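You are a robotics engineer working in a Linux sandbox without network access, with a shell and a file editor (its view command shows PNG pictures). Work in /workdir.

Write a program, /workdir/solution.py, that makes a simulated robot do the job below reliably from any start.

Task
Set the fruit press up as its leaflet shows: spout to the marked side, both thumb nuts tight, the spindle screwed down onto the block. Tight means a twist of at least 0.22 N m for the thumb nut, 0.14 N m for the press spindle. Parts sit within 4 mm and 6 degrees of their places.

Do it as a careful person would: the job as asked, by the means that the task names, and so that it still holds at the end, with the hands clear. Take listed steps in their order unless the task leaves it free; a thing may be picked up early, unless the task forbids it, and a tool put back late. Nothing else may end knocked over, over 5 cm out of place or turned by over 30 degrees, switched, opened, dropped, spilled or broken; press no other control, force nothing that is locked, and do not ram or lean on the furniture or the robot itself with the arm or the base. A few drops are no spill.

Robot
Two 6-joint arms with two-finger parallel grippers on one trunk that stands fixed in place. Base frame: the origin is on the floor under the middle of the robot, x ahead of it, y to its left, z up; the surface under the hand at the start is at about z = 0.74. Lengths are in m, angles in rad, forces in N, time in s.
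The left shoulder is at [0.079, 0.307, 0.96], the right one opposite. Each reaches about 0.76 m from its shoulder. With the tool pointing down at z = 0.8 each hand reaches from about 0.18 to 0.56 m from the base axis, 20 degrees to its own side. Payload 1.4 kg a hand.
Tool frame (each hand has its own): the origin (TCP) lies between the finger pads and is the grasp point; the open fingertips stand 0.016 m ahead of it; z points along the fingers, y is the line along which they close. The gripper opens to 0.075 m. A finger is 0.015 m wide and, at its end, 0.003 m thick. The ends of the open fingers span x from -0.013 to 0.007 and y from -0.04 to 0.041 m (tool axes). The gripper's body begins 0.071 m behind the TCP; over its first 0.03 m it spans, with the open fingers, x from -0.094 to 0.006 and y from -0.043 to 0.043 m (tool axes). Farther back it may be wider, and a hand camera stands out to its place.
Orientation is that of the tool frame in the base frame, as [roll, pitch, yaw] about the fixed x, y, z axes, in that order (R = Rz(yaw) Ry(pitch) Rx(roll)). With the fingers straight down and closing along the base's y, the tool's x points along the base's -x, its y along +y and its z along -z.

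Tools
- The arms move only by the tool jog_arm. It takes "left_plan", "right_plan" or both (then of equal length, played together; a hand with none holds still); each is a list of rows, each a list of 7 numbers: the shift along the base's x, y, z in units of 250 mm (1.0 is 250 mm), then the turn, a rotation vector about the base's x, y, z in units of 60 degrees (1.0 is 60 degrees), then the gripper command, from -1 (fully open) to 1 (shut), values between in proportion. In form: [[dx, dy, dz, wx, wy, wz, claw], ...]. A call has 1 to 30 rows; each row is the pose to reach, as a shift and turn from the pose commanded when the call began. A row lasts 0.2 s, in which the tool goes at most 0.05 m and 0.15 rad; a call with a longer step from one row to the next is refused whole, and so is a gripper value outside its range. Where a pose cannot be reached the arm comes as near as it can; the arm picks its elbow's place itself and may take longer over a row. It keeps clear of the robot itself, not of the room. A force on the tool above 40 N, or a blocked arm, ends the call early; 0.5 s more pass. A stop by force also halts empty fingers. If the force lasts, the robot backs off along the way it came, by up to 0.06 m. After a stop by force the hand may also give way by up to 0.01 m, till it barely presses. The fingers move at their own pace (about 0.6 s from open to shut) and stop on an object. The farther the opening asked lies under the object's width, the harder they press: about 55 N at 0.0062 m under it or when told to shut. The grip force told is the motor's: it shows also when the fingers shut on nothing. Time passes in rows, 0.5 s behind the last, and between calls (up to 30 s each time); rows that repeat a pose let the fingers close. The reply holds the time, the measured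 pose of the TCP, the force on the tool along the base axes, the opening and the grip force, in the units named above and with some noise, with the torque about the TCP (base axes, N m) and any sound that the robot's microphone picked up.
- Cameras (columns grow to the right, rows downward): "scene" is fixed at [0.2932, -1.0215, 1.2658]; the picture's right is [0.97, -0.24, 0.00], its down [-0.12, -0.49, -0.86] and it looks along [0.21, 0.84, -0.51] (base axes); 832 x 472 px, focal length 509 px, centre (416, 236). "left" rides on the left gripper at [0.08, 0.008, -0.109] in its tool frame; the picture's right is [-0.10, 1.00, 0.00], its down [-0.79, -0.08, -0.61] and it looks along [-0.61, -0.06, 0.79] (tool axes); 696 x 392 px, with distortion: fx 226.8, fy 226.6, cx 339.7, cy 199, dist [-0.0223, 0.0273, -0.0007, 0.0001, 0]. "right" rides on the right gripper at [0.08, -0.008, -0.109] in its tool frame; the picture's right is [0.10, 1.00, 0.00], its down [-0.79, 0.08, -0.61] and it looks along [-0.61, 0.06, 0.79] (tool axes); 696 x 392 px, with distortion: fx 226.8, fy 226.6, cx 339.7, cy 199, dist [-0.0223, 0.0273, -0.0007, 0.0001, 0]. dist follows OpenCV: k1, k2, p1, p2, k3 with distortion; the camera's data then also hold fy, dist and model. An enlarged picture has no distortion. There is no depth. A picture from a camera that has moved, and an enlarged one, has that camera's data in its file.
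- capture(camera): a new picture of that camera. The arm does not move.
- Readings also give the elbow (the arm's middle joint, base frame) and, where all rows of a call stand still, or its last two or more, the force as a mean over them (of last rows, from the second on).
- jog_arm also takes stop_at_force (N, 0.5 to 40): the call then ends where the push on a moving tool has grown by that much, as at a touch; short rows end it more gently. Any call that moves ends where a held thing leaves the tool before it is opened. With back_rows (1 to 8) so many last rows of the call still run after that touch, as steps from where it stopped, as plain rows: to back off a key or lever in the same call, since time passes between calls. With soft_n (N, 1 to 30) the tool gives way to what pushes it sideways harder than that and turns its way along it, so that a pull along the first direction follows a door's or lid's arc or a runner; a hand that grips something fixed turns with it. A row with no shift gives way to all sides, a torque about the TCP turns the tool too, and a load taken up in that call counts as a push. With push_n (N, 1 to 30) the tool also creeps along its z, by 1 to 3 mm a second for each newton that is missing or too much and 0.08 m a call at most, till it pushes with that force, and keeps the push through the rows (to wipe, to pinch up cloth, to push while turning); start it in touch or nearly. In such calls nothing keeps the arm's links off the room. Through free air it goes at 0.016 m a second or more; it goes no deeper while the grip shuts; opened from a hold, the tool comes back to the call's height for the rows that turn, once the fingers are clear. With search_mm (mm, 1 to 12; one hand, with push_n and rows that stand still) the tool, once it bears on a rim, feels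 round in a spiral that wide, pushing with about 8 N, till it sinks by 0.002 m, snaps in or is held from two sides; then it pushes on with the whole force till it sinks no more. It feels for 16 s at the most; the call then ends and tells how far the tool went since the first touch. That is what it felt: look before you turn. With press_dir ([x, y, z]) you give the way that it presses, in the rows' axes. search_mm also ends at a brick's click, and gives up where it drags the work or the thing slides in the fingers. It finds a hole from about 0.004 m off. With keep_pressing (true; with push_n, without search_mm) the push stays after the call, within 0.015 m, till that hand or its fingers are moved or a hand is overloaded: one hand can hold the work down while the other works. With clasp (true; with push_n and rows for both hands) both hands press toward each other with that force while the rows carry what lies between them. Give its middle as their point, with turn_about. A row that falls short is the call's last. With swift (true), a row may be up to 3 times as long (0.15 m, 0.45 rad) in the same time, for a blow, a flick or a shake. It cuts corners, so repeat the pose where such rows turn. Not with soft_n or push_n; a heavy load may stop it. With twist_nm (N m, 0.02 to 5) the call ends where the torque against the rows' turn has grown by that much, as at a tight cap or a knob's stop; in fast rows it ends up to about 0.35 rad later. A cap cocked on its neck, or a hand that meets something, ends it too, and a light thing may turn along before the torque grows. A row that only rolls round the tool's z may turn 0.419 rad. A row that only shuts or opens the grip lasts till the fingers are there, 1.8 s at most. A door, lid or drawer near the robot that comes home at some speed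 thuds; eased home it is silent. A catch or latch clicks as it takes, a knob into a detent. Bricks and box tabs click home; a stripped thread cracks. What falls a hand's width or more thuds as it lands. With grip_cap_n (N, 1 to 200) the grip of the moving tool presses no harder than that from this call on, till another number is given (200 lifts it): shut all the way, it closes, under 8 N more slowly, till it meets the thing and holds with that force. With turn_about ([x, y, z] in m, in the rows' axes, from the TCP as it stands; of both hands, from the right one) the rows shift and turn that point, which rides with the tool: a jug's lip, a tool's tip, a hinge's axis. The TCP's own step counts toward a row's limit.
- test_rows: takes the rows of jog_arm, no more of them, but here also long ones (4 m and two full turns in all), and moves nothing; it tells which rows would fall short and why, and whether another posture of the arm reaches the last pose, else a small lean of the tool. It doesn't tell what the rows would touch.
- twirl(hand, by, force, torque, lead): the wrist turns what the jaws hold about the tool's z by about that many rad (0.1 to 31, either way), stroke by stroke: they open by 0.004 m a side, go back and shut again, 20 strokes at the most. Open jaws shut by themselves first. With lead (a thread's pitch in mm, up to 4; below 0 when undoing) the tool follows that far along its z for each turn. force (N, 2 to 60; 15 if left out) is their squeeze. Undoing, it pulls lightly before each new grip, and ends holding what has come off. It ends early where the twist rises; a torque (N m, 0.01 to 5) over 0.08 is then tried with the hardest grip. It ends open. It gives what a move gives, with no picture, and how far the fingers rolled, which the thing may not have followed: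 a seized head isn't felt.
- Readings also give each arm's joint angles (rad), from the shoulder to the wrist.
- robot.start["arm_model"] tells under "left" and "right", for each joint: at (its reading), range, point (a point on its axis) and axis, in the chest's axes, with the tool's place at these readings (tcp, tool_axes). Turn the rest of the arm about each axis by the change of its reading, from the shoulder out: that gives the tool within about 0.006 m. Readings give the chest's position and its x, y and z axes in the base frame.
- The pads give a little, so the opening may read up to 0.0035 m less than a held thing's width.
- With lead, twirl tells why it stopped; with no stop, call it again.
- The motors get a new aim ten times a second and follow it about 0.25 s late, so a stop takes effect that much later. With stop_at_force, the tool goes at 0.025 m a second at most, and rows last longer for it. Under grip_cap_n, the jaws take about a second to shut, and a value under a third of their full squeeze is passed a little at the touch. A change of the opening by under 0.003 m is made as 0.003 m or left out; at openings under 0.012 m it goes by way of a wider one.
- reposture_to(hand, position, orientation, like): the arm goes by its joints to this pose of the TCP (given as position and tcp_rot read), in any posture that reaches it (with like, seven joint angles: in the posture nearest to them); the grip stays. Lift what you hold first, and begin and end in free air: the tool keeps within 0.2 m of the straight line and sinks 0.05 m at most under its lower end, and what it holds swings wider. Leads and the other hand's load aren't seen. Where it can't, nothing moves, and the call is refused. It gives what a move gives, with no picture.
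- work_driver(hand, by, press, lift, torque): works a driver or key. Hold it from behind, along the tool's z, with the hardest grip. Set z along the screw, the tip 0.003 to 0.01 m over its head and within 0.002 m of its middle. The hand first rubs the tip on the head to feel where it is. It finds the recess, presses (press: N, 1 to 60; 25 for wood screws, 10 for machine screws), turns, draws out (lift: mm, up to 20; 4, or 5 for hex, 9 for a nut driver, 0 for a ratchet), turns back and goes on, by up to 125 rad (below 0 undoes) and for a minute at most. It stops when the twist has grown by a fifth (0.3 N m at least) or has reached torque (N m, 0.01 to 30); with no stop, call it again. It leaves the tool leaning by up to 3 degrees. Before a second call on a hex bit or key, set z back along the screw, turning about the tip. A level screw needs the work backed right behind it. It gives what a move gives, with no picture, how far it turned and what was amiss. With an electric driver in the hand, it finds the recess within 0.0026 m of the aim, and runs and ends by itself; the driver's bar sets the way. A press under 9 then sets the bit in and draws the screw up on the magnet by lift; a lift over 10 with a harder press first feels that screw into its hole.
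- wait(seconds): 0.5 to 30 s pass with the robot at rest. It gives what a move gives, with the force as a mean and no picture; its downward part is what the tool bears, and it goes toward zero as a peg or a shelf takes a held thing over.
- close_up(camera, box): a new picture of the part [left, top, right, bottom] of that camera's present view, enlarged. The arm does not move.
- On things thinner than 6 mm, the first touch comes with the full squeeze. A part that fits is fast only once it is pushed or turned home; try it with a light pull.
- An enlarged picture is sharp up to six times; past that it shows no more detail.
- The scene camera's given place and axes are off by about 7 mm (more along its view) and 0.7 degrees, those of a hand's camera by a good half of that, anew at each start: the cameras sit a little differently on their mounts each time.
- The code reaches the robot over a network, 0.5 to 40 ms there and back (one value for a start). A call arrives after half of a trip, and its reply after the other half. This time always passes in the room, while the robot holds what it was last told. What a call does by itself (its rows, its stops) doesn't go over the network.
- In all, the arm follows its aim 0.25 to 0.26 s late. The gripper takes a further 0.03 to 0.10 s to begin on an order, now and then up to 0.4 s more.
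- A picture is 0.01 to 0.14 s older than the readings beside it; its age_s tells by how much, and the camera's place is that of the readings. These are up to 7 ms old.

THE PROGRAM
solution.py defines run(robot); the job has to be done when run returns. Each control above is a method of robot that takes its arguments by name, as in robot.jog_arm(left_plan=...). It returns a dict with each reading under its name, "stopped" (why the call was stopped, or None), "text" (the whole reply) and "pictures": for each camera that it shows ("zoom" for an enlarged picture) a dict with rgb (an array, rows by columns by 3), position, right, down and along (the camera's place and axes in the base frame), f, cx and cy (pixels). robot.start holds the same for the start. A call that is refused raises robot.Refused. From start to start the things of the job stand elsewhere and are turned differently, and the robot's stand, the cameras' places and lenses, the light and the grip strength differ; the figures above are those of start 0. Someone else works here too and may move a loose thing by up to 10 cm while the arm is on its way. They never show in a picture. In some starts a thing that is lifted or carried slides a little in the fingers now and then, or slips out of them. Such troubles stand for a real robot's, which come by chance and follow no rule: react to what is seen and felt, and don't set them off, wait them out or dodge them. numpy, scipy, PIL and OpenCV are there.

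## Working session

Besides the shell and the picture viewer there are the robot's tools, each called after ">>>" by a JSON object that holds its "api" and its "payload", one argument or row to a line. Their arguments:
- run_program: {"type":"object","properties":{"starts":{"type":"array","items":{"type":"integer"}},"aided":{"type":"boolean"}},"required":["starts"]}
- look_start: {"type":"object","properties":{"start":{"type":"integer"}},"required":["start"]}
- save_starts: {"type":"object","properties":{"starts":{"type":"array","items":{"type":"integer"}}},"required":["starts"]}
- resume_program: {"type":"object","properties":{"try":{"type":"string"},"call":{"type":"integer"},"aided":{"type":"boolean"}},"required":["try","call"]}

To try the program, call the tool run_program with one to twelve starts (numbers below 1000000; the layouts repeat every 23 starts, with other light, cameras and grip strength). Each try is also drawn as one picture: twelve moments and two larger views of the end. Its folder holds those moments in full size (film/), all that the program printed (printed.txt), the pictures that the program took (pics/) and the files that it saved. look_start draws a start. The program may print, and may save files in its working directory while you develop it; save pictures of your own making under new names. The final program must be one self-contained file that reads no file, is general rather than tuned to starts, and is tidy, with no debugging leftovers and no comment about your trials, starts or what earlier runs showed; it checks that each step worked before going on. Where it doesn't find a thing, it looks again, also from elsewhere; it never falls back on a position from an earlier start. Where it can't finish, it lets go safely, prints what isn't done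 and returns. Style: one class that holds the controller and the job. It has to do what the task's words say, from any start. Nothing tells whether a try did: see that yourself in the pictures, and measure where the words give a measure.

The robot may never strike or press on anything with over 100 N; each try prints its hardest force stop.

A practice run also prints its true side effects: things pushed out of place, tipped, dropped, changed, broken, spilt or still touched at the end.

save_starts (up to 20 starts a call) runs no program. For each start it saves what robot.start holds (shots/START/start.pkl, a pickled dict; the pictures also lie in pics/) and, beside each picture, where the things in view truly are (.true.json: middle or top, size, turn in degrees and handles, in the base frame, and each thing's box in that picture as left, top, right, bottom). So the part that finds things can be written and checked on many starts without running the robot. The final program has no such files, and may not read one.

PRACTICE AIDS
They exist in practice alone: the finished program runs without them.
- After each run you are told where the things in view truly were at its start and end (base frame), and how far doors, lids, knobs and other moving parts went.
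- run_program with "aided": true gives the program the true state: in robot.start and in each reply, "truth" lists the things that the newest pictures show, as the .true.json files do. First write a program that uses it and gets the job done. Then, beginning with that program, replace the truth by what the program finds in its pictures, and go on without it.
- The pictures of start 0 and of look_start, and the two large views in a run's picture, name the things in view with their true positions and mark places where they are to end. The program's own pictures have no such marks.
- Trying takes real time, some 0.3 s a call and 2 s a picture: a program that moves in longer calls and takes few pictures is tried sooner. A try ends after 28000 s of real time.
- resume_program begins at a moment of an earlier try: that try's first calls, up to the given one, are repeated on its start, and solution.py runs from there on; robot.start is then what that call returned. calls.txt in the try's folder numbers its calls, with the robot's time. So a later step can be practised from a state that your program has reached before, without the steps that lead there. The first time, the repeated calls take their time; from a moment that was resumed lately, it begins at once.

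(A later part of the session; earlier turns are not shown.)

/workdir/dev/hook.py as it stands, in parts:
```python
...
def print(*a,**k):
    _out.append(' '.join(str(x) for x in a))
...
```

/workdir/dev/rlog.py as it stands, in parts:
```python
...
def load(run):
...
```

```bash
cd /workdir/runs; cat 019_*/dev.txt 022_*/dev.txt | grep "text:" | sed 's/^ *\[[0-9]*\] text: //; s/[0-9.]\+/N/g' | cut -c1-110 | sort | uniq -c | sort -rn | head -20; python - <<'P'
import pickle,glob,collections
c=collections.Counter()
for f in glob.glob('022_*/log.pkl'):
    for l in pickle.load(open(f,'rb')):
        for k in l['r']: c[k]+=1
        for k in l['r']:
            if 'sound' in k or 'heard' in k: c[str(l['r'][k])[:60]]+=1
print(c)
P
```

```text
     64 left hand out of reach, approached as far as the arm can: row N (row N: the arm would meet the other arm; shor
     58 right hand out of reach, approached as far as the arm can: row N (row N: the arm would meet the other arm; sho
      7 right hand out of reach, approached as far as the arm can: row N (row N: the arm can't take that pose from thi
      3 right hand out of reach, approached as far as the arm can: row N (row N: joint N at its end (N is at the shoul
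      3 left hand out of reach, approached as far as the arm can: row N (row N: the arm can't take that pose from this
      1 right hand out of reach, approached as far as the arm can: row N (row N: the arm would meet the robot's body; 
Counter({'stopped': 14041, 'text': 14041, 'truth': 14041, 'pictures': 14041, 'time_s': 9259, 'left_position': 9259, 'left_tcp_rot': 9259, 'left_contact_force': 9259, 'left_moment': 9259, 'left_grip_width': 9259, 'left_grasp_force': 9259, 'left_joint angles': 9259, 'left_elbow': 9259, 'right_position': 9259, 'right_tcp_rot': 9259, 'right_contact_force': 9259, 'right_moment': 9259, 'right_grip_width': 9259, 'right_grasp_force': 9259, 'right_joint angles': 9259, 'right_elbow': 9259, 'chest position': 9259, 'chest axes': 9259, "right joints allow a turn about the tool's z of": 6155, "left joints allow a turn about the tool's z of": 3104, 'left_mean force': 1785, 'right_mean force': 1785, '0.99 times; it has an f, cx and cy of its own': 434, '5.96 times; it has an f, cx and cy of its own': 233, '5.87 times; it has an f, cx and cy of its own': 126, '4.73 times; it has an f, cx and cy of its own': 86, '5.97 times; it has an f, cx and cy of its own': 74, '4.85 times; it has an f, cx and cy of its own': 69, 'left hand out of reach, approached as far as the arm can': 63, '4.79 times; it has an f, cx and cy of its own': 56, '5.04 times; it has an f, cx and cy of its own': 50, '3.96 times; it has an f, cx and cy of its own': 43, '4.62 times; it has an f, cx and cy of its own': 43, '4.91 times; it has an f, cx and cy of its own': 38, '4.68 times; it has an f, cx and cy of its own': 38, '1.79 times; it has an f, cx and cy of its own': 37, '2.12 times; it has an f, cx and cy of its own': 37, '2.13 times; it has an f, cx and cy of its own': 36, '3.34 times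; it has an f, cx and cy of its own': 35, '4.98 times; it has an f, cx and cy of its own': 35, '2.11 times; it has an f, cx and cy of its own': 32, 'right hand out of reach, approached as far as the arm can': 31, '2.07 times; it has an f, cx and cy of its own': 28, '1.75 times; it has an f, cx and cy of its own': 27, '4.67 times; it has an f, cx and cy of its own': 27, '1.62 times; it has an f, cx and cy of its own': 24, '1.56 times; it has an f, cx and cy of its own': 24, '3.84 times; it has an f, cx and cy of its own': 24, '2.23 times; it has an f, cx and cy of its own': 24, '4.04 times; it has an f, cx and cy of its own': 24, '1.84 times; it has an f, cx and cy of its own': 23, '2.05 times; it has an f, cx and cy of its own': 23, '1.72 times; it has an f, cx and cy of its own': 23, '2.24 times; it has an f, cx and cy of its own': 23, '1.63 times; it has an f, cx and cy of its own': 22, '2.20 times; it has an f, cx and cy of its own': 22, '2.14 times; it has an f, cx and cy of its own': 22, '4.72 times; it has an f, cx and cy of its own': 22, '1.85 times; it has an f, cx and cy of its own': 22, '1.55 times; it has an f, cx and cy of its own': 21, '1.70 times; it has an f, cx and cy of its own': 21, '1.44 times; it has an f, cx and cy of its own': 21, '2.29 times; it has an f, cx and cy of its own': 21, '4.80 times; it has an f, cx and cy of its own': 21, '1.71 times; it has an f, cx and cy of its own': 20, '1.45 times; it has an f, cx and cy of its own': 20, '1.47 times; it has an f, cx and cy of its own': 20, '1.67 times; it has an f, cx and cy of its own': 20, '2.10 times; it has an f, cx and cy of its own': 20, '5.88 times; it has an f, cx and cy of its own': 20, '1.76 times; it has an f, cx and cy of its own': 20, '2.03 times; it has an f, cx and cy of its own': 19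, '1.60 times; it has an f, cx and cy of its own': 19, '1.07 times; it has an f, cx and cy of its own': 19, '2.15 times; it has an f, cx and cy of its own': 19, '4.51 times; it has an f, cx and cy of its own': 19, '3.92 times; it has an f, cx and cy of its own': 19, '2.01 times; it has an f, cx and cy of its own': 18, '3.52 times; it has an f, cx and cy of its own': 18, '1.23 times; it has an f, cx and cy of its own': 18, '1.53 times; it has an f, cx and cy of its own': 18, '1.81 times; it has an f, cx and cy of its own': 18, '1.82 times; it has an f, cx and cy of its own': 18, '4.00 times; it has an f, cx and cy of its own': 18, '1.42 times; it has an f, cx and cy of its own': 18, '1.66 times; it has an f, cx and cy of its own': 17, '1.74 times; it has an f, cx and cy of its own': 17, '1.24 times; it has an f, cx and cy of its own': 17, '1.86 times; it has an f, cx and cy of its own': 17, '1.80 times; it has an f, cx and cy of its own': 17, '5.85 times; it has an f, cx and cy of its own': 17, '3.88 times; it has an f, cx and cy of its own': 17, '3.80 times; it has an f, cx and cy of its own': 17, '2.04 times; it has an f, cx and cy of its own': 17, '3.05 times; it has an f, cx and cy of its own': 16, '2.85 times; it has an f, cx and cy of its own': 16, '1.51 times; it has an f, cx and cy of its own': 16, '1.73 times; it has an f, cx and cy of its own': 16, '3.15 times; it has an f, cx and cy of its own': 16, '1.43 times; it has an f, cx and cy of its own': 16, '1.54 times; it has an f, cx and cy of its own': 16, '2.62 times; it has an f, cx and cy of its own': 16, '1.90 times; it has an f, cx and cy of its own': 16, '2.22 times; it has an f, cx and cy of its own': 15, '1.16 times; it has an f, cx and cy of its own': 15, '2.18 times; it has an f, cx and cy of its own': 15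, '3.10 times; it has an f, cx and cy of its own': 15, '2.32 times; it has an f, cx and cy of its own': 15, '5.95 times; it has an f, cx and cy of its own': 15, '4.57 times; it has an f, cx and cy of its own': 15, '4.46 times; it has an f, cx and cy of its own': 15, '1.92 times; it has an f, cx and cy of its own': 15, '3.69 times; it has an f, cx and cy of its own': 15, '5.98 times; it has an f, cx and cy of its own': 15, '2.87 times; it has an f, cx and cy of its own': 14, '2.47 times; it has an f, cx and cy of its own': 14, '5.86 times; it has an f, cx and cy of its own': 14, '1.17 times; it has an f, cx and cy of its own': 14, '1.68 times; it has an f, cx and cy of its own': 14, '4.08 times; it has an f, cx and cy of its own': 14, '2.36 times; it has an f, cx and cy of its own': 14, '2.02 times; it has an f, cx and cy of its own': 14, '1.48 times; it has an f, cx and cy of its own': 14, '1.13 times; it has an f, cx and cy of its own': 14, '1.04 times; it has an f, cx and cy of its own': 14, '1.77 times; it has an f, cx and cy of its own': 13, '1.46 times; it has an f, cx and cy of its own': 13, '2.39 times; it has an f, cx and cy of its own': 13, '4.12 times; it has an f, cx and cy of its own': 13, '1.49 times; it has an f, cx and cy of its own': 13, '2.19 times; it has an f, cx and cy of its own': 13, '2.31 times; it has an f, cx and cy of its own': 13, '3.18 times; it has an f, cx and cy of its own': 13, '1.01 times; it has an f, cx and cy of its own': 13, '1.94 times; it has an f, cx and cy of its own': 13, '2.08 times; it has an f, cx and cy of its own': 13, '4.17 times; it has an f, cx and cy of its own': 13, '5.46 times; it has an f, cx and cy of its own': 13, '1.39 times; it has an f, cx and cy of its own': 12, '1.10 times; it has an f, cx and cy of its own': 12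, '2.45 times; it has an f, cx and cy of its own': 12, '2.58 times; it has an f, cx and cy of its own': 12, '1.33 times; it has an f, cx and cy of its own': 12, '3.37 times; it has an f, cx and cy of its own': 12, '2.28 times; it has an f, cx and cy of its own': 12, '1.34 times; it has an f, cx and cy of its own': 12, '1.78 times; it has an f, cx and cy of its own': 12, '5.38 times; it has an f, cx and cy of its own': 12, '1.88 times; it has an f, cx and cy of its own': 11, '1.26 times; it has an f, cx and cy of its own': 11, '1.57 times; it has an f, cx and cy of its own': 11, '2.41 times; it has an f, cx and cy of its own': 11, '1.14 times; it has an f, cx and cy of its own': 11, '2.06 times; it has an f, cx and cy of its own': 11, '5.78 times; it has an f, cx and cy of its own': 11, '2.60 times; it has an f, cx and cy of its own': 11, '3.73 times; it has an f, cx and cy of its own': 11, '5.61 times; it has an f, cx and cy of its own': 11, '2.44 times; it has an f, cx and cy of its own': 11, '1.95 times; it has an f, cx and cy of its own': 11, '5.11 times; it has an f, cx and cy of its own': 11, '2.96 times; it has an f, cx and cy of its own': 11, '1.52 times; it has an f, cx and cy of its own': 11, '1.11 times; it has an f, cx and cy of its own': 11, '2.17 times; it has an f, cx and cy of its own': 11, '4.56 times; it has an f, cx and cy of its own': 11, '4.09 times; it has an f, cx and cy of its own': 11, '1.35 times; it has an f, cx and cy of its own': 11, '1.91 times; it has an f, cx and cy of its own': 11, '1.18 times; it has an f, cx and cy of its own': 10, '5.10 times; it has an f, cx and cy of its own': 10, '1.69 times; it has an f, cx and cy of its own': 10, '2.27 times; it has an f, cx and cy of its own': 10, '2.35 times; it has an f, cx and cy of its own': 10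, '5.03 times; it has an f, cx and cy of its own': 10, '3.20 times; it has an f, cx and cy of its own': 10, '1.22 times; it has an f, cx and cy of its own': 10, '4.13 times; it has an f, cx and cy of its own': 10, '1.37 times; it has an f, cx and cy of its own': 10, '1.41 times; it has an f, cx and cy of its own': 10, '2.21 times; it has an f, cx and cy of its own': 10, '1.06 times; it has an f, cx and cy of its own': 10, '1.02 times; it has an f, cx and cy of its own': 10, '1.40 times; it has an f, cx and cy of its own': 10, '3.46 times; it has an f, cx and cy of its own': 10, '1.08 times; it has an f, cx and cy of its own': 10, '1.28 times; it has an f, cx and cy of its own': 10, '2.42 times; it has an f, cx and cy of its own': 10, '1.58 times; it has an f, cx and cy of its own': 9, '1.15 times; it has an f, cx and cy of its own': 9, '2.49 times; it has an f, cx and cy of its own': 9, '1.83 times; it has an f, cx and cy of its own': 9, '1.65 times; it has an f, cx and cy of its own': 9, '1.19 times; it has an f, cx and cy of its own': 9, '4.26 times; it has an f, cx and cy of its own': 9, '2.16 times; it has an f, cx and cy of its own': 9, '2.73 times; it has an f, cx and cy of its own': 9, '1.25 times; it has an f, cx and cy of its own': 9, '2.00 times; it has an f, cx and cy of its own': 9, '1.93 times; it has an f, cx and cy of its own': 9, '1.50 times; it has an f, cx and cy of its own': 9, '1.05 times; it has an f, cx and cy of its own': 9, '6.01 times; it has an f, cx and cy of its own': 9, '3.40 times; it has an f, cx and cy of its own': 9, '3.23 times; it has an f, cx and cy of its own': 9, '1.64 times; it has an f, cx and cy of its own': 8, '5.80 times; it has an f, cx and cy of its own': 8, '1.87 times; it has an f, cx and cy of its own': 8, '4.40 times; it has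 an f, cx and cy of its own': 8, '2.65 times; it has an f, cx and cy of its own': 8, '1.36 times; it has an f, cx and cy of its own': 8, '1.31 times; it has an f, cx and cy of its own': 8, '1.89 times; it has an f, cx and cy of its own': 8, '1.27 times; it has an f, cx and cy of its own': 8, '5.69 times; it has an f, cx and cy of its own': 8, '3.08 times; it has an f, cx and cy of its own': 8, '2.89 times; it has an f, cx and cy of its own': 8, '2.38 times; it has an f, cx and cy of its own': 8, '2.64 times; it has an f, cx and cy of its own': 8, '1.03 times; it has an f, cx and cy of its own': 8, '2.09 times; it has an f, cx and cy of its own': 8, '2.25 times; it has an f, cx and cy of its own': 8, '2.46 times; it has an f, cx and cy of its own': 7, '4.21 times; it has an f, cx and cy of its own': 7, '2.83 times; it has an f, cx and cy of its own': 7, '1.00 times; it has an f, cx and cy of its own': 7, '1.98 times; it has an f, cx and cy of its own': 7, '3.56 times; it has an f, cx and cy of its own': 7, '2.34 times; it has an f, cx and cy of its own': 7, '4.35 times; it has an f, cx and cy of its own': 7, '2.67 times; it has an f, cx and cy of its own': 7, '2.98 times; it has an f, cx and cy of its own': 7, '2.57 times; it has an f, cx and cy of its own': 7, '3.26 times; it has an f, cx and cy of its own': 7, '5.50 times; it has an f, cx and cy of its own': 7, '2.50 times; it has an f, cx and cy of its own': 7, '1.21 times; it has an f, cx and cy of its own': 7, '1.09 times; it has an f, cx and cy of its own': 7, '4.74 times; it has an f, cx and cy of its own': 7, '4.03 times; it has an f, cx and cy of its own': 7, '1.20 times; it has an f, cx and cy of its own': 7, '3.49 times; it has an f, cx and cy of its own': 7, '1.61 times; it has an f, cx and cy of its own': 7,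 '4.16 times; it has an f, cx and cy of its own': 7, '3.31 times; it has an f, cx and cy of its own': 7, '2.52 times; it has an f, cx and cy of its own': 7, '3.29 times; it has an f, cx and cy of its own': 7, '1.59 times; it has an f, cx and cy of its own': 7, '3.95 times; it has an f, cx and cy of its own': 7, '4.28 times; it has an f, cx and cy of its own': 7, '3.76 times; it has an f, cx and cy of its own': 7, '1.38 times; it has an f, cx and cy of its own': 7, '2.69 times; it has an f, cx and cy of its own': 7, '2.81 times; it has an f, cx and cy of its own': 6, '4.97 times; it has an f, cx and cy of its own': 6, '1.29 times; it has an f, cx and cy of its own': 6, '1.12 times; it has an f, cx and cy of its own': 6, '5.53 times; it has an f, cx and cy of its own': 6, '1.30 times; it has an f, cx and cy of its own': 6, '3.13 times; it has an f, cx and cy of its own': 6, '3.00 times; it has an f, cx and cy of its own': 6, '2.94 times; it has an f, cx and cy of its own': 6, '3.43 times; it has an f, cx and cy of its own': 6, '2.75 times; it has an f, cx and cy of its own': 6, '3.66 times; it has an f, cx and cy of its own': 6, '4.64 times; it has an f, cx and cy of its own': 6, '3.03 times; it has an f, cx and cy of its own': 6, '3.11 times; it has an f, cx and cy of its own': 6, '4.87 times; it has an f, cx and cy of its own': 6, '4.66 times; it has an f, cx and cy of its own': 6, '2.79 times; it has an f, cx and cy of its own': 6, '1.97 times; it has an f, cx and cy of its own': 6, '3.72 times; it has an f, cx and cy of its own': 6, '3.65 times; it has an f, cx and cy of its own': 6, '3.99 times; it has an f, cx and cy of its own': 6, '1.96 times; it has an f, cx and cy of its own': 5, '5.31 times; it has an f, cx and cy of its own': 5, '4.78 times; it has an f, cx and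 cy of its own': 5, '2.77 times; it has an f, cx and cy of its own': 5, '3.21 times; it has an f, cx and cy of its own': 5, 'stopped in row 3 (right hand)': 5, '2.37 times; it has an f, cx and cy of its own': 5, '3.04 times; it has an f, cx and cy of its own': 5, '5.93 times; it has an f, cx and cy of its own': 5, 'stopped in row 16 (right hand)': 5, '2.92 times; it has an f, cx and cy of its own': 5, '3.91 times; it has an f, cx and cy of its own': 5, '5.24 times; it has an f, cx and cy of its own': 5, '3.62 times; it has an f, cx and cy of its own': 5, '3.28 times; it has an f, cx and cy of its own': 5, '2.72 times; it has an f, cx and cy of its own': 5, '3.59 times; it has an f, cx and cy of its own': 5, '3.01 times; it has an f, cx and cy of its own': 5, '4.96 times; it has an f, cx and cy of its own': 5, '2.71 times; it has an f, cx and cy of its own': 5, '5.99 times; it has an f, cx and cy of its own': 5, '4.37 times; it has an f, cx and cy of its own': 5, '3.17 times; it has an f, cx and cy of its own': 5, '4.43 times; it has an f, cx and cy of its own': 4, '2.61 times; it has an f, cx and cy of its own': 4, '5.94 times; it has an f, cx and cy of its own': 4, '2.33 times; it has an f, cx and cy of its own': 4, '1.99 times; it has an f, cx and cy of its own': 4, '5.16 times; it has an f, cx and cy of its own': 4, '5.77 times; it has an f, cx and cy of its own': 4, '3.87 times; it has an f, cx and cy of its own': 4, '4.41 times; it has an f, cx and cy of its own': 4, '4.82 times; it has an f, cx and cy of its own': 4, '4.90 times; it has an f, cx and cy of its own': 4, '5.59 times; it has an f, cx and cy of its own': 4, '5.67 times; it has an f, cx and cy of its own': 4, 'stopped in row 4 (right hand)': 4, '5.45 times; it has an f, cx and cy of its own': 4, 'stopped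 in row 6 (right hand)': 4, '5.89 times; it has an f, cx and cy of its own': 4, '5.39 times; it has an f, cx and cy of its own': 4, '2.76 times; it has an f, cx and cy of its own': 4, '4.05 times; it has an f, cx and cy of its own': 4, '5.91 times; it has an f, cx and cy of its own': 4, '2.84 times; it has an f, cx and cy of its own': 3, '3.24 times; it has an f, cx and cy of its own': 3, '4.45 times; it has an f, cx and cy of its own': 3, '4.84 times; it has an f, cx and cy of its own': 3, '5.79 times; it has an f, cx and cy of its own': 3, '4.31 times; it has an f, cx and cy of its own': 3, '4.22 times; it has an f, cx and cy of its own': 3, '4.89 times; it has an f, cx and cy of its own': 3, '4.33 times; it has an f, cx and cy of its own': 3, '1.32 times; it has an f, cx and cy of its own': 3, '4.38 times; it has an f, cx and cy of its own': 3, '4.71 times; it has an f, cx and cy of its own': 3, '2.68 times; it has an f, cx and cy of its own': 3, '2.40 times; it has an f, cx and cy of its own': 3, '4.93 times; it has an f, cx and cy of its own': 3, '3.12 times; it has an f, cx and cy of its own': 3, '4.81 times; it has an f, cx and cy of its own': 3, '5.54 times; it has an f, cx and cy of its own': 3, '2.55 times; it has an f, cx and cy of its own': 3, '5.55 times; it has an f, cx and cy of its own': 3, '5.30 times; it has an f, cx and cy of its own': 3, '3.75 times; it has an f, cx and cy of its own': 3, '5.00 times; it has an f, cx and cy of its own': 3, '3.02 times; it has an f, cx and cy of its own': 3, '5.37 times; it has an f, cx and cy of its own': 3, '4.30 times; it has an f, cx and cy of its own': 3, '3.07 times; it has an f, cx and cy of its own': 3, '5.17 times; it has an f, cx and cy of its own': 3, '4.42 times; it has an f, cx and cy of its own': 3, '2.26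 times; it has an f, cx and cy of its own': 3, '4.61 times; it has an f, cx and cy of its own': 3, '2.53 times; it has an f, cx and cy of its own': 3, '3.19 times; it has an f, cx and cy of its own': 3, '2.56 times; it has an f, cx and cy of its own': 3, '3.38 times; it has an f, cx and cy of its own': 2, '2.63 times; it has an f, cx and cy of its own': 2, '2.74 times; it has an f, cx and cy of its own': 2, '2.99 times; it has an f, cx and cy of its own': 2, '2.91 times; it has an f, cx and cy of its own': 2, 'stopped in row 17 (right hand)': 2, '3.60 times; it has an f, cx and cy of its own': 2, '5.09 times; it has an f, cx and cy of its own': 2, '3.63 times; it has an f, cx and cy of its own': 2, '5.32 times; it has an f, cx and cy of its own': 2, '2.82 times; it has an f, cx and cy of its own': 2, '5.70 times; it has an f, cx and cy of its own': 2, '4.88 times; it has an f, cx and cy of its own': 2, '5.06 times; it has an f, cx and cy of its own': 2, '5.57 times; it has an f, cx and cy of its own': 2, '4.99 times; it has an f, cx and cy of its own': 2, '5.41 times; it has an f, cx and cy of its own': 2, '5.42 times; it has an f, cx and cy of its own': 2, '2.43 times; it has an f, cx and cy of its own': 2, 'stopped in row 7 (right hand)': 2, '2.59 times; it has an f, cx and cy of its own': 2, '2.54 times; it has an f, cx and cy of its own': 2, '3.41 times; it has an f, cx and cy of its own': 2, '5.23 times; it has an f, cx and cy of its own': 2, '3.32 times; it has an f, cx and cy of its own': 2, '6.00 times; it has an f, cx and cy of its own': 2, '2.66 times; it has an f, cx and cy of its own': 2, '4.25 times; it has an f, cx and cy of its own': 2, '2.48 times; it has an f, cx and cy of its own': 2, '4.24 times; it has an f, cx and cy of its own': 2, '3.55 times; it has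 an f, cx and cy of its own': 2, '5.29 times; it has an f, cx and cy of its own': 2, '4.55 times; it has an f, cx and cy of its own': 2, '4.06 times; it has an f, cx and cy of its own': 2, '4.94 times; it has an f, cx and cy of its own': 2, '3.90 times; it has an f, cx and cy of its own': 1, '3.51 times; it has an f, cx and cy of its own': 1, '2.30 times; it has an f, cx and cy of its own': 1, '2.70 times; it has an f, cx and cy of its own': 1, '2.97 times; it has an f, cx and cy of its own': 1, '5.68 times; it has an f, cx and cy of its own': 1, '5.71 times; it has an f, cx and cy of its own': 1, '4.92 times; it has an f, cx and cy of its own': 1, '4.18 times; it has an f, cx and cy of its own': 1, 'stopped in row 19 (right hand)': 1, 'stopped in row 18 (right hand)': 1, '5.66 times; it has an f, cx and cy of its own': 1, '5.48 times; it has an f, cx and cy of its own': 1, '5.56 times; it has an f, cx and cy of its own': 1, '4.54 times; it has an f, cx and cy of its own': 1, 'stopped in row 21 (left hand)': 1, '3.30 times; it has an f, cx and cy of its own': 1, '5.21 times; it has an f, cx and cy of its own': 1, 'stopped in row 5 (right hand)': 1, '4.36 times; it has an f, cx and cy of its own': 1, '3.09 times; it has an f, cx and cy of its own': 1, 'stopped in row 20 (left hand)': 1, 'stopped in row 10 (right hand)': 1, 'stopped in row 1 (right hand)': 1, '3.83 times; it has an f, cx and cy of its own': 1, '4.14 times; it has an f, cx and cy of its own': 1, '5.36 times; it has an f, cx and cy of its own': 1, '3.44 times; it has an f, cx and cy of its own': 1, '3.57 times; it has an f, cx and cy of its own': 1, '3.35 times; it has an f, cx and cy of its own': 1, '5.52 times; it has an f, cx and cy of its own': 1, '3.22 times; it has an f, cx and cy of its own': 1, '4.19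 times; it has an f, cx and cy of its own': 1, 'stopped in row 6 (left hand)': 1, '4.20 times; it has an f, cx and cy of its own': 1, 'stopped in row 21 (right hand)': 1, 'stopped in row 5 (left hand)': 1, '4.10 times; it has an f, cx and cy of its own': 1, '3.68 times; it has an f, cx and cy of its own': 1, '5.43 times; it has an f, cx and cy of its own': 1, '2.95 times; it has an f, cx and cy of its own': 1, '5.47 times; it has an f, cx and cy of its own': 1, 'stopped in row 24 (right hand)': 1, '5.76 times; it has an f, cx and cy of its own': 1, '4.32 times; it has an f, cx and cy of its own': 1, '3.85 times; it has an f, cx and cy of its own': 1, 'stopped in row 4 (left hand)': 1, '4.47 times; it has an f, cx and cy of its own': 1, '3.16 times; it has an f, cx and cy of its own': 1, '2.78 times; it has an f, cx and cy of its own': 1, '3.97 times; it has an f, cx and cy of its own': 1, '2.80 times; it has an f, cx and cy of its own': 1, '4.95 times; it has an f, cx and cy of its own': 1, '5.62 times; it has an f, cx and cy of its own': 1, '4.50 times; it has an f, cx and cy of its own': 1, '3.93 times; it has an f, cx and cy of its own': 1, '4.34 times; it has an f, cx and cy of its own': 1, '3.94 times; it has an f, cx and cy of its own': 1, '5.14 times; it has an f, cx and cy of its own': 1, 'stopped in row 22 (left hand)': 1, '5.63 times; it has an f, cx and cy of its own': 1, 'stopped in row 23 (left hand)': 1, 'stopped in row 16 (left hand)': 1, '3.47 times; it has an f, cx and cy of its own': 1, '4.53 times; it has an f, cx and cy of its own': 1, '4.39 times; it has an f, cx and cy of its own': 1, 'stopped in row 23 (right hand)': 1, '4.60 times; it has an f, cx and cy of its own': 1, '2.93 times; it has an f, cx and cy of its own': 1, '3.33 times; it has an f,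 cx and cy of its own': 1, '3.81 times; it has an f, cx and cy of its own': 1, '5.83 times; it has an f, cx and cy of its own': 1, '5.40 times; it has an f, cx and cy of its own': 1, '5.81 times; it has an f, cx and cy of its own': 1, '5.90 times; it has an f, cx and cy of its own': 1, '3.14 times; it has an f, cx and cy of its own': 1, 'stopped in row 17 (left hand)': 1, 'stopped in row 9 (right hand)': 1, 'stopped in row 15 (right hand)': 1})
```

>>> {"api": "run_program", "payload": {
  "starts": [51,46,25,26,30,31,34,37,39,41,58,65],
  "aided": true
}}

```text
start 51: the program ran to its end; ended at 1828 s after 1315 calls; force stops 0; side effects: none; picture: runs/023_start51/film.png
truly, at the start (base frame, m): juice pan middle [0.222, 0.685, 0.751], turned 42.0 degrees; slatted press basket middle [0.743, 0.173, 0.782], turned -141.0 degrees; pressing plate middle [0.053, 0.5, 0.754], turned 89.0 degrees; packing block middle [0.152, 0.592, 0.756], turned 120.0 degrees; cross beam middle [0.603, 0.385, 0.751], turned 147.0 degrees; thumb nut middle [0.486, 0.077, 0.793], turned -70.0 degrees; thumb nut middle [0.503, 0.03, 0.793], turned -70.0 degrees; press spindle middle [0.533, 0.195, 0.748], turned -118.0 degrees; spindle rest middle [0.504, 0.025, 0.761], turned -70.0 degrees; press frame middle [0.385, 0.385, 0.833], turned -45.0 degrees
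truly, at the end (base frame, m): juice pan middle [0.374, 0.374, 0.777], turned -45.0 degrees; slatted press basket middle [0.385, 0.386, 0.812], turned -83.0 degrees; pressing plate middle [0.386, 0.385, 0.846], turned -72.0 degrees; packing block middle [0.385, 0.385, 0.86], turned 70.0 degrees; cross beam middle [0.385, 0.384, 0.907], turned 135.0 degrees; thumb nut middle [0.323, 0.448, 0.929], turned 111.0 degrees; thumb nut middle [0.448, 0.323, 0.929], turned 76.0 degrees; press spindle middle [0.385, 0.384, 0.925], turned 166.0 degrees; press frame middle [0.386, 0.385, 0.833], turned -45.0 degrees
The press is set up.
real 2534 sim 1827.8 calls 1315 in calls 2350

start 46: the program ran to its end; ended at 1794 s after 1290 calls; force stops 0; side effects: press base was pushed out of place; picture: runs/023_start46/film.png
truly, at the start (base frame, m): juice pan middle [0.585, 0.087, 0.751], turned 95.0 degrees; slatted press basket middle [0.268, -0.245, 0.782], turned 64.0 degrees; pressing plate middle [0.386, 0.117, 0.754], turned 71.0 degrees; packing block middle [0.557, 0.216, 0.756], turned -173.0 degrees; cross beam middle [0.598, -0.392, 0.751], turned 86.0 degrees; thumb nut middle [0.458, -0.339, 0.793], turned -67.0 degrees; thumb nut middle [0.478, -0.385, 0.793], turned -67.0 degrees; press spindle middle [0.401, -0.564, 0.748], turned 15.0 degrees; spindle rest middle [0.48, -0.39, 0.761], turned -67.0 degrees
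truly, at the end (base frame, m): juice pan middle [0.53, -0.176, 0.777], turned -63.0 degrees; slatted press basket middle [0.544, -0.168, 0.812], turned -62.0 degrees; pressing plate middle [0.543, -0.166, 0.846], turned 42.0 degrees; packing block middle [0.544, -0.166, 0.86], turned 167.0 degrees; cross beam middle [0.545, -0.168, 0.907], turned 117.0 degrees; thumb nut middle [0.585, -0.247, 0.929], turned 31.0 degrees; thumb nut middle [0.505, -0.091, 0.929], turned 131.0 degrees; press spindle middle [0.401, -0.564, 0.748], turned 15.0 degrees; spindle rest middle [0.476, -0.389, 0.761], turned -70.0 degrees; clay seedling pot middle [0.05, 0.705, 0.964], turned 0.0 degrees
Trying again: the plate is not where it was
Trying again: the fingers missed the nut 2
Trying again: the nut 2 is not where it was
Trying again: the nut 2 is not where it was
Trying again: the nut 2 is not where it was
Giving up: the nut 2 is not to be found. Not done: nut 2, spindle.
real 2402 sim 1793.5 calls 1290 in calls 2222

start 25: the program ran to its end; ended at 1552 s after 1120 calls; force stops 0; side effects: none; picture: runs/023_start25/film.png
truly, at the start (base frame, m): juice pan middle [0.582, 0.252, 0.751], turned 44.0 degrees; slatted press basket middle [0.541, -0.216, 0.782], turned 11.0 degrees; pressing plate middle [0.505, 0.474, 0.754], turned -31.0 degrees; packing block middle [0.344, 0.115, 0.756], turned 156.0 degrees; cross beam middle [0.309, -0.531, 0.751], turned -163.0 degrees; thumb nut middle [0.362, -0.27, 0.793], turned -83.0 degrees; thumb nut middle [0.368, -0.319, 0.793], turned -83.0 degrees; press spindle middle [0.493, -0.414, 0.748], turned 34.0 degrees; spindle rest middle [0.369, -0.324, 0.761], turned -83.0 degrees; press frame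 middle [0.495, 0.0, 0.833], turned -90.0 degrees
truly, at the end (base frame, m): juice pan middle [0.478, 0.001, 0.777], turned -90.0 degrees; slatted press basket middle [0.493, 0.001, 0.812], turned 3.0 degrees; pressing plate middle [0.495, 0.001, 0.846], turned -84.0 degrees; packing block middle [0.495, 0.001, 0.86], turned 86.0 degrees; cross beam middle [0.495, -0.001, 0.907], turned -90.0 degrees; thumb nut middle [0.495, 0.088, 0.929], turned 69.0 degrees; thumb nut middle [0.495, -0.088, 0.929], turned 97.0 degrees; press spindle middle [0.495, -0.001, 0.925], turned 95.0 degrees; spindle rest middle [0.369, -0.324, 0.761], turned -83.0 degrees
The press is set up.
real 2269 sim 1551.9 calls 1120 in calls 2131

start 26: the program ran to its end; ended at 1687 s after 1179 calls; force stops 0; side effects: none; picture: runs/023_start26/film.png
truly, at the start (base frame, m): juice pan middle [0.295, 0.297, 0.751], turned 125.0 degrees; slatted press basket middle [0.572, -0.16, 0.782], turned -126.0 degrees; pressing plate middle [0.453, 0.484, 0.754], turned -131.0 degrees; packing block middle [0.704, 0.29, 0.756], turned 38.0 degrees; cross beam middle [0.603, -0.337, 0.751], turned 173.0 degrees; thumb nut middle [0.346, -0.253, 0.793], turned -75.0 degrees; thumb nut middle [0.359, -0.302, 0.793], turned -75.0 degrees; press spindle middle [0.252, -0.03, 0.748], turned -115.0 degrees; spindle rest middle [0.36, -0.306, 0.761], turned -75.0 degrees; press frame middle [0.495, 0.05, 0.833], turned -90.0 degrees
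truly, at the end (base frame, m): juice pan middle [0.478, 0.05, 0.777], turned -91.0 degrees; slatted press basket middle [0.495, 0.05, 0.812], turned -68.0 degrees; pressing plate middle [0.495, 0.05, 0.846], turned -148.0 degrees; packing block middle [0.495, 0.05, 0.86], turned 4.0 degrees; cross beam middle [0.495, 0.05, 0.907], turned -90.0 degrees; thumb nut middle [0.495, 0.138, 0.929], turned 54.0 degrees; thumb nut middle [0.495, -0.038, 0.929], turned -92.0 degrees; press spindle middle [0.495, 0.05, 0.925], turned 86.0 degrees; spindle rest middle [0.36, -0.306, 0.761], turned -75.0 degrees
Trying again: the fingers missed the nut 2
The press is set up.
real 2383 sim 1687.3 calls 1179 in calls 2232

start 30: the program ran to its end; ended at 1480 s after 1068 calls; force stops 0; side effects: none; picture: runs/023_start30/film.png
truly, at the start (base frame, m): juice pan middle [0.347, 0.274, 0.751], turned -144.0 degrees; slatted press basket middle [0.636, -0.26, 0.782], turned -4.0 degrees; pressing plate middle [0.654, 0.144, 0.754], turned 164.0 degrees; packing block middle [0.548, 0.255, 0.756], turned -6.0 degrees; cross beam middle [0.314, -0.312, 0.751], turned 67.0 degrees; thumb nut middle [0.436, -0.406, 0.793], turned -99.0 degrees; thumb nut middle [0.428, -0.455, 0.793], turned -99.0 degrees; press spindle middle [0.495, -0.304, 0.748], turned -4.0 degrees; press frame middle [0.495, -0.05, 0.833], turned -90.0 degrees; spindle rest middle [0.427, -0.46, 0.761], turned -99.0 degrees
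truly, at the end (base frame, m): juice pan middle [0.478, -0.051, 0.777], turned -90.0 degrees; slatted press basket middle [0.494, -0.051, 0.812], turned -1.0 degrees; pressing plate middle [0.494, -0.049, 0.846], turned 147.0 degrees; packing block middle [0.494, -0.048, 0.86], turned -42.0 degrees; cross beam middle [0.494, -0.05, 0.907], turned 90.0 degrees; thumb nut middle [0.495, 0.038, 0.929], turned 103.0 degrees; thumb nut middle [0.495, -0.138, 0.929], turned -3.0 degrees; press spindle middle [0.494, -0.05, 0.925], turned 94.0 degrees; spindle rest middle [0.427, -0.46, 0.761], turned -99.0 degrees
The press is set up.
real 2215 sim 1479.5 calls 1068 in calls 2070

start 31: the program ran to its end; ended at 1528 s after 1116 calls; force stops 0; side effects: none; picture: runs/023_start31/film.png
truly, at the start (base frame, m): juice pan middle [0.475, 0.018, 0.751], turned -35.0 degrees; slatted press basket middle [0.297, -0.26, 0.782], turned 83.0 degrees; pressing plate middle [0.477, 0.22, 0.754], turned -2.0 degrees; packing block middle [0.624, -0.11, 0.756], turned 50.0 degrees; cross beam middle [0.552, -0.547, 0.751], turned 93.0 degrees; thumb nut middle [0.455, -0.615, 0.793], turned -88.0 degrees; thumb nut middle [0.457, -0.665, 0.793], turned -88.0 degrees; press spindle middle [0.43, -0.423, 0.748], turned -124.0 degrees; press frame middle [0.495, -0.25, 0.833], turned -90.0 degrees
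truly, at the end (base frame, m): juice pan middle [0.479, -0.251, 0.777], turned -90.0 degrees; slatted press basket middle [0.495, -0.252, 0.812], turned -32.0 degrees; pressing plate middle [0.495, -0.25, 0.846], turned -15.0 degrees; packing block middle [0.494, -0.25, 0.86], turned 132.0 degrees; cross beam middle [0.495, -0.249, 0.907], turned -90.0 degrees; thumb nut middle [0.495, -0.162, 0.929], turned 75.0 degrees; thumb nut middle [0.495, -0.338, 0.929], turned 50.0 degrees; press spindle middle [0.495, -0.249, 0.925], turned 63.0 degrees; clay seedling pot middle [0.05, 0.605, 0.964], turned 0.0 degrees; press frame middle [0.495, -0.25, 0.833], turned -90.0 degrees
The press is set up.
real 2290 sim 1528.1 calls 1116 in calls 2128

start 34: the program ran to its end; ended at 1638 s after 1249 calls; force stops 0; side effects: none; picture: runs/023_start34/film.png
truly, at the start (base frame, m): juice pan middle [0.382, 0.234, 0.751], turned -95.0 degrees; slatted press basket middle [0.541, -0.252, 0.782], turned -94.0 degrees; pressing plate middle [0.392, 0.401, 0.754], turned -109.0 degrees; packing block middle [0.586, 0.307, 0.756], turned -178.0 degrees; cross beam middle [0.337, -0.287, 0.751], turned 107.0 degrees; thumb nut middle [0.427, -0.337, 0.793], turned -88.0 degrees; thumb nut middle [0.428, -0.387, 0.793], turned -88.0 degrees; press spindle middle [0.537, -0.377, 0.748], turned 107.0 degrees; press frame middle [0.495, 0.0, 0.833], turned -90.0 degrees; spindle rest middle [0.429, -0.392, 0.761], turned -88.0 degrees
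truly, at the end (base frame, m): juice pan middle [0.477, 0.0, 0.777], turned -90.0 degrees; slatted press basket middle [0.495, 0.0, 0.812], turned -42.0 degrees; pressing plate middle [0.495, -0.001, 0.846], turned 142.0 degrees; packing block middle [0.495, 0.0, 0.86], turned 133.0 degrees; cross beam middle [0.494, 0.001, 0.907], turned 90.0 degrees; thumb nut middle [0.495, 0.088, 0.929], turned 115.0 degrees; thumb nut middle [0.495, -0.088, 0.929], turned 96.0 degrees; press spindle middle [0.494, 0.001, 0.925], turned 100.0 degrees; spindle rest middle [0.429, -0.392, 0.761], turned -88.0 degrees
Trying again: stopped in row 6 (right hand): the held thing left the tool; the commanded pose is now the measured one
The press is set up.
real 2520 sim 1637.5 calls 1249 in calls 2329

start 37: the program ran to its end; ended at 1819 s after 1342 calls; force stops 0; side effects: press base was pushed out of place; picture: runs/023_start37/film.png
truly, at the start (base frame, m): juice pan middle [0.48, 0.215, 0.751], turned 20.0 degrees; slatted press basket middle [0.246, -0.236, 0.782], turned -101.0 degrees; pressing plate middle [0.401, 0.387, 0.754], turned -93.0 degrees; packing block middle [0.669, 0.071, 0.756], turned 76.0 degrees; cross beam middle [0.578, -0.302, 0.751], turned 115.0 degrees; thumb nut middle [0.378, -0.355, 0.793], turned -84.0 degrees; thumb nut middle [0.383, -0.404, 0.793], turned -84.0 degrees; press spindle middle [0.587, -0.495, 0.748], turned 163.0 degrees; press frame middle [0.495, -0.05, 0.833], turned -90.0 degrees; spindle rest middle [0.384, -0.409, 0.761], turned -84.0 degrees
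truly, at the end (base frame, m): juice pan middle [0.543, -0.078, 0.777], turned -56.0 degrees; slatted press basket middle [0.556, -0.068, 0.812], turned 143.0 degrees; pressing plate middle [0.557, -0.069, 0.846], turned -171.0 degrees; packing block middle [0.556, -0.069, 0.86], turned 107.0 degrees; cross beam middle [0.558, -0.069, 0.907], turned -57.0 degrees; thumb nut middle [0.509, 0.004, 0.929], turned 149.0 degrees; thumb nut middle [0.607, -0.142, 0.929], turned 27.0 degrees; press spindle middle [0.587, -0.495, 0.748], turned 163.0 degrees; spindle rest middle [0.384, -0.409, 0.761], turned -84.0 degrees
Trying again: the pan is not where it was
Trying again: the fingers missed the nut 2
Trying again: the nut 2 is not where it was
Trying again: the nut 2 is not where it was
Trying again: the nut 2 is not where it was
Trying again: the nut 2 is not where it was
Trying again: the nut 2 is not where it was
Giving up: the nut 2 is not to be found. Not done: nut 2, spindle.
real 2520 sim 1819.1 calls 1342 in calls 2338

start 39: the program ran to its end; ended at 1697 s after 1189 calls; force stops 0; side effects: none; picture: runs/023_start39/film.png
truly, at the start (base frame, m): juice pan middle [0.425, 0.205, 0.751], turned -89.0 degrees; slatted press basket middle [0.495, -0.198, 0.782], turned -85.0 degrees; pressing plate middle [0.282, 0.375, 0.754], turned -29.0 degrees; packing block middle [0.511, 0.434, 0.756], turned 114.0 degrees; cross beam middle [0.642, -0.358, 0.751], turned -4.0 degrees; thumb nut middle [0.365, -0.279, 0.793], turned -108.0 degrees; thumb nut middle [0.349, -0.327, 0.793], turned -108.0 degrees; press spindle middle [0.604, -0.18, 0.748], turned -180.0 degrees; spindle rest middle [0.348, -0.331, 0.761], turned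 -108.0 degrees; press frame middle [0.495, 0.0, 0.833], turned -90.0 degrees
truly, at the end (base frame, m): juice pan middle [0.479, 0.0, 0.777], turned -90.0 degrees; slatted press basket middle [0.495, 0.001, 0.812], turned -15.0 degrees; pressing plate middle [0.495, 0.0, 0.846], turned -145.0 degrees; packing block middle [0.495, 0.0, 0.86], turned 11.0 degrees; cross beam middle [0.496, -0.001, 0.907], turned 90.0 degrees; thumb nut middle [0.495, -0.088, 0.929], turned 152.0 degrees; thumb nut middle [0.495, 0.088, 0.929], turned -19.0 degrees; press spindle middle [0.496, -0.001, 0.925], turned 96.0 degrees; spindle rest middle [0.348, -0.331, 0.761], turned -108.0 degrees
Trying again: the basket is not where it was
The press is set up.
real 2444 sim 1696.6 calls 1189 in calls 2282

start 41: the program ran to its end; ended at 1496 s after 1058 calls; force stops 0; side effects: none; picture: runs/023_start41/film.png
truly, at the start (base frame, m): juice pan middle [0.56, 0.172, 0.751], turned -179.0 degrees; slatted press basket middle [0.431, -0.258, 0.782], turned -102.0 degrees; pressing plate middle [0.414, 0.285, 0.754], turned -76.0 degrees; packing block middle [0.544, 0.298, 0.756], turned -90.0 degrees; cross beam middle [0.644, -0.367, 0.751], turned 170.0 degrees; thumb nut middle [0.435, -0.36, 0.793], turned -84.0 degrees; thumb nut middle [0.44, -0.41, 0.793], turned -84.0 degrees; press spindle middle [0.404, -0.559, 0.748], turned -120.0 degrees; spindle rest middle [0.44, -0.415, 0.761], turned -84.0 degrees; press frame middle [0.495, -0.05, 0.833], turned -90.0 degrees
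truly, at the end (base frame, m): juice pan middle [0.48, -0.049, 0.777], turned -90.0 degrees; slatted press basket middle [0.496, -0.05, 0.812], turned -104.0 degrees; pressing plate middle [0.496, -0.049, 0.846], turned -164.0 degrees; packing block middle [0.496, -0.049, 0.86], turned -111.0 degrees; cross beam middle [0.494, -0.05, 0.907], turned -90.0 degrees; thumb nut middle [0.495, 0.038, 0.929], turned 108.0 degrees; thumb nut middle [0.495, -0.138, 0.929], turned 90.0 degrees; press spindle middle [0.494, -0.05, 0.925], turned 56.0 degrees; spindle rest middle [0.44, -0.415, 0.761], turned -84.0 degrees
The press is set up.
real 2179 sim 1495.5 calls 1058 in calls 2039

start 58: the program ran to its end; ended at 1337 s after 991 calls; force stops 36, the hardest at 40 N; side effects: none; picture: runs/023_start58/film.png
truly, at the start (base frame, m): juice pan middle [0.493, -0.011, 0.751], turned 94.0 degrees; slatted press basket middle [0.319, -0.383, 0.782], turned -12.0 degrees; pressing plate middle [0.334, 0.12, 0.754], turned 88.0 degrees; packing block middle [0.311, -0.024, 0.756], turned 129.0 degrees; cross beam middle [0.632, -0.149, 0.751], turned 97.0 degrees; thumb nut middle [0.483, -0.47, 0.793], turned -107.0 degrees; thumb nut middle [0.468, -0.518, 0.793], turned -107.0 degrees; press spindle middle [0.555, -0.73, 0.748], turned -166.0 degrees; press frame middle [0.495, -0.25, 0.833], turned -90.0 degrees; spindle rest middle [0.467, -0.523, 0.761], turned -107.0 degrees
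truly, at the end (base frame, m): juice pan middle [0.48, -0.25, 0.777], turned -90.0 degrees; slatted press basket middle [0.494, -0.25, 0.812], turned 138.0 degrees; pressing plate middle [0.495, -0.251, 0.846], turned 24.0 degrees; packing block middle [0.494, -0.25, 0.86], turned 55.0 degrees; cross beam middle [0.494, -0.249, 0.907], turned 90.0 degrees; thumb nut middle [0.495, -0.338, 0.929], turned -32.0 degrees; thumb nut middle [0.495, -0.162, 0.929], turned 103.0 degrees; press spindle middle [0.485, 0.017, 0.748], turned -140.0 degrees; press frame middle [0.495, -0.25, 0.833], turned -90.0 degrees; clay seedling pot middle [-0.1, 0.605, 0.964], turned 0.0 degrees; spindle rest middle [0.467, -0.523, 0.761], turned -107.0 degrees
 5 (right hand): the force on the tool passed its limit at 40 N (the readings are from after the stop); the commanded pose
Trying again: stopped in row 5 (right hand): the force on the tool passed its limit at 40 N (the readings are from after the stop); the commanded pose
Trying again: stopped in row 4 (right hand): the force on the tool passed its limit at 40 N (the readings are from after the stop); the commanded pose
Trying again: stopped in row 6 (right hand): the force on the tool passed its limit at 40 N (the readings are from after the stop); the commanded pose
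Trying again: stopped in row 4 (right hand): the force on the tool passed its limit at 40 N (the readings are from after the stop); the commanded pose
Trying again: stopped in row 6 (right hand): the force on the tool passed its limit at 40 N (the readings are from after the stop); the commanded pose
Trying again: stopped in row 5 (right hand): the force on the tool passed its limit at 40 N (the readings are from after the stop); the commanded pose
Trying again: stopped in row 5 (right hand): the force on the tool passed its limit at 40 N (the readings are from after the stop); the commanded pose
Trying again: stopped in row 5 (right hand): the force on the tool passed its limit at 40 N (the readings are from after the stop); the commanded pose
Trying again: stopped in row 6 (right hand): the force on the tool passed its limit at 40 N (the readings are from after the stop); the commanded pose
Trying again: stopped in row 5 (right hand): the force on the tool passed its limit at 40 N (the readings are from after the stop); the commanded pose
Trying again: stopped in row 5 (right hand): the force on the tool passed its limit at 40 N (the readings are from after the stop); the commanded pose
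Trying again: stopped in row 5 (right hand): the force on the tool passed its limit at 40 N (the readings are from after the stop); the commanded pose
Trying again: stopped in row 5 (right hand): the force on the tool passed its limit at 40 N (the readings are from after the stop); the commanded pose
Trying again: stopped in row 5 (right hand): the force on the tool passed its limit at 40 N (the readings are from after the stop); the commanded pose
Trying again: stopped in row 7 (right hand): the force on the tool passed its limit at 40 N (the readings are from after the stop); the commanded pose
Giving up: the spindle didn't get to its place. Not done: spindle.
real 1876 sim 1337.0 calls 991 in calls 1732

start 65: the program ran to its end; ended at 1597 s after 1170 calls; force stops 0; side effects: none; picture: runs/023_start65/film.png
truly, at the start (base frame, m): juice pan middle [0.514, 0.3, 0.751], turned -63.0 degrees; slatted press basket middle [0.667, -0.15, 0.782], turned -179.0 degrees; pressing plate middle [0.5, 0.531, 0.754], turned -180.0 degrees; packing block middle [0.355, 0.08, 0.756], turned 135.0 degrees; cross beam middle [0.607, -0.339, 0.751], turned 122.0 degrees; thumb nut middle [0.474, -0.19, 0.793], turned -111.0 degrees; thumb nut middle [0.456, -0.236, 0.793], turned -111.0 degrees; press spindle middle [0.32, -0.334, 0.748], turned 113.0 degrees; press frame middle [0.545, 0.05, 0.833], turned -90.0 degrees; spindle rest middle [0.454, -0.241, 0.761], turned -111.0 degrees
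truly, at the end (base frame, m): juice pan middle [0.529, 0.05, 0.777], turned -90.0 degrees; slatted press basket middle [0.545, 0.049, 0.812], turned 169.0 degrees; pressing plate middle [0.544, 0.05, 0.846], turned 153.0 degrees; packing block middle [0.544, 0.051, 0.86], turned -176.0 degrees; cross beam middle [0.544, 0.049, 0.907], turned -90.0 degrees; thumb nut middle [0.545, -0.038, 0.929], turned -32.0 degrees; thumb nut middle [0.545, 0.138, 0.929], turned -39.0 degrees; press spindle middle [0.544, 0.049, 0.925], turned 98.0 degrees; spindle rest middle [0.454, -0.241, 0.761], turned -111.0 degrees
The press is set up.
real 2344 sim 1597.3 calls 1170 in calls 2206
```

```bash
cd /workdir/runs; for r in 46 37 26; do echo "== $r"; sed -n '/INSTALL nut 2/,$p' 023_start$r/dev.txt | grep -B7 -A3 -m1 "fingers missed" | cut -c1-150; done
```

```text
== 46
[942 1301s] stroke right nut 2 2.2332 False 0.1316 0.1787
[945 1307s] look right nut 2 0.82 [-0.0, -0.1, 0.0, -0.2, -0.0, 1.6] vs true [-1.1, -8.1, -0.8, -0.5, -0.1, -89.0]
[948 1315s] stroke right nut 2 2.2306 False 0.1102 0.1782
[951 1321s] look right nut 2 0.91 [-0.2, -0.0, -0.1, 0.5, -0.0, 0.4] vs true [-1.4, -8.2, -0.4, -0.1, 0.3, -87.3]
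  [954] stopped: stopped in row 13 (right hand): the held thing left the tool; the commanded pose is now the measured one
[954 1327s] stroke right nut 2 1.0579 True -0.0576 0.1776
[957 1332s] look right nut 2 0.83 [2.0, 2.7, -0.1, -0.0, -0.1, -3.7] vs true [0.6, -5.5, -0.8, -0.1, 0.3, -132.6]
Trying again: the fingers missed the nut 2
[969 1352s] look right nut 2 0.38 [18.7, -14.8, -0.4, 0.1, -0.0, 5.8] vs true [26.4, -9.7, -1.3, -0.2, 0.3, -126.8]
[971 1356s] look right nut 2 0.27 [9.5, 32.7, -2.2, 0.1, 0.0, 6.5] vs true [-3.4, 28.5, -3.0, -0.2, 0.3, -126.1]
[974 1363s] look left nut 2 0.15 [31.3, -49.4, 2.8, 0.1, 0.0, -7.7] vs true [53.3, -34.7, 1.9, -0.2, 0.3, -140.3]
== 37
[935 1280s] cinch 0.5221 0.8047 0.0313
[936 1282s] cinch 0.1062 0.6949 0.0248
[937 1283s] cinch 0.1356 0.6515 0.0239
[938 1284s] cinch 0.2812 0.599 0.0236
  [939] stopped: stopped in row 3 (right hand): the held thing left the tool; the commanded pose is now the measured one
[939 1285s] stroke right nut 2 1.0336 False -0.0458 0.1785
[942 1289s] look right nut 2 0.71 [1.8, 0.8, -0.4, 0.0, 0.1, -5.9] vs true [3.9, -8.4, -0.0, -0.6, -0.1, -178.7]
Trying again: the fingers missed the nut 2
[954 1311s] look right nut 2 0.36 [-7.7, -26.5, -2.1, -0.1, 0.0, -21.1] vs true [16.6, -31.0, -2.1, 0.5, 0.4, 161.2]
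[956 1316s] look right nut 2 0.35 [8.5, 22.2, 0.5, 0.0, 0.1, -22.2] vs true [2.8, 18.5, 0.5, 0.6, 0.3, 160.2]
[959 1324s] look left nut 2 0.17 [-5.2, -60.8, 2.6, 0.1, -0.0, 3.8] vs true [38.0, -58.0, 2.6, -0.4, -0.3, -173.8]
== 26
[840 1073s] stroke right nut 2 2.2526 False 0.0493 0.1936
[843 1078s] look right nut 2 0.73 [0.9, 0.8, 4.2, -0.1, 0.1, 6.8] vs true [-5.8, -3.4, 15.9, -1.7, -0.9, -83.5]
[846 1087s] stroke right nut 2 2.2659 False 0.0284 0.1965
[849 1092s] look right nut 2 0.69 [1.5, -0.2, -2.6, -1.4, 0.1, 3.7] vs true [-4.3, -3.6, 12.8, -2.9, -1.7, -73.6]
  [852] stopped: stopped in row 24 (right hand): the held thing left the tool; the commanded pose is now the measured one
[852 1102s] stroke right nut 2 2.254 True -0.0246 0.1964
[855 1108s] look right nut 2 0.72 [1.3, 0.5, 0.6, -0.4, 0.0, -0.5] vs true [-3.0, -3.2, 13.9, -3.3, -2.1, -77.2]
Trying again: the fingers missed the nut 2
[862 1116s] look right nut 2 0.49 [7.2, -10.7, -2.3, 0.0, -0.0, 17.6] vs true [4.2, -13.9, 11.6, -3.0, -2.1, -48.7]
[864 1120s] look right nut 2 0.42 [-6.8, -1.5, -3.3, 0.0, 0.0, -1.3] vs true [-9.7, -4.8, 10.6, -3.4, -1.6, -67.6]
[867 1128s] look left nut 2 0.36 [-2.6, 15.8, -2.3, 0.0, -0.1, 21.6] vs true [-5.6, 12.6, 11.6, -2.8, -2.3, -44.6]
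```

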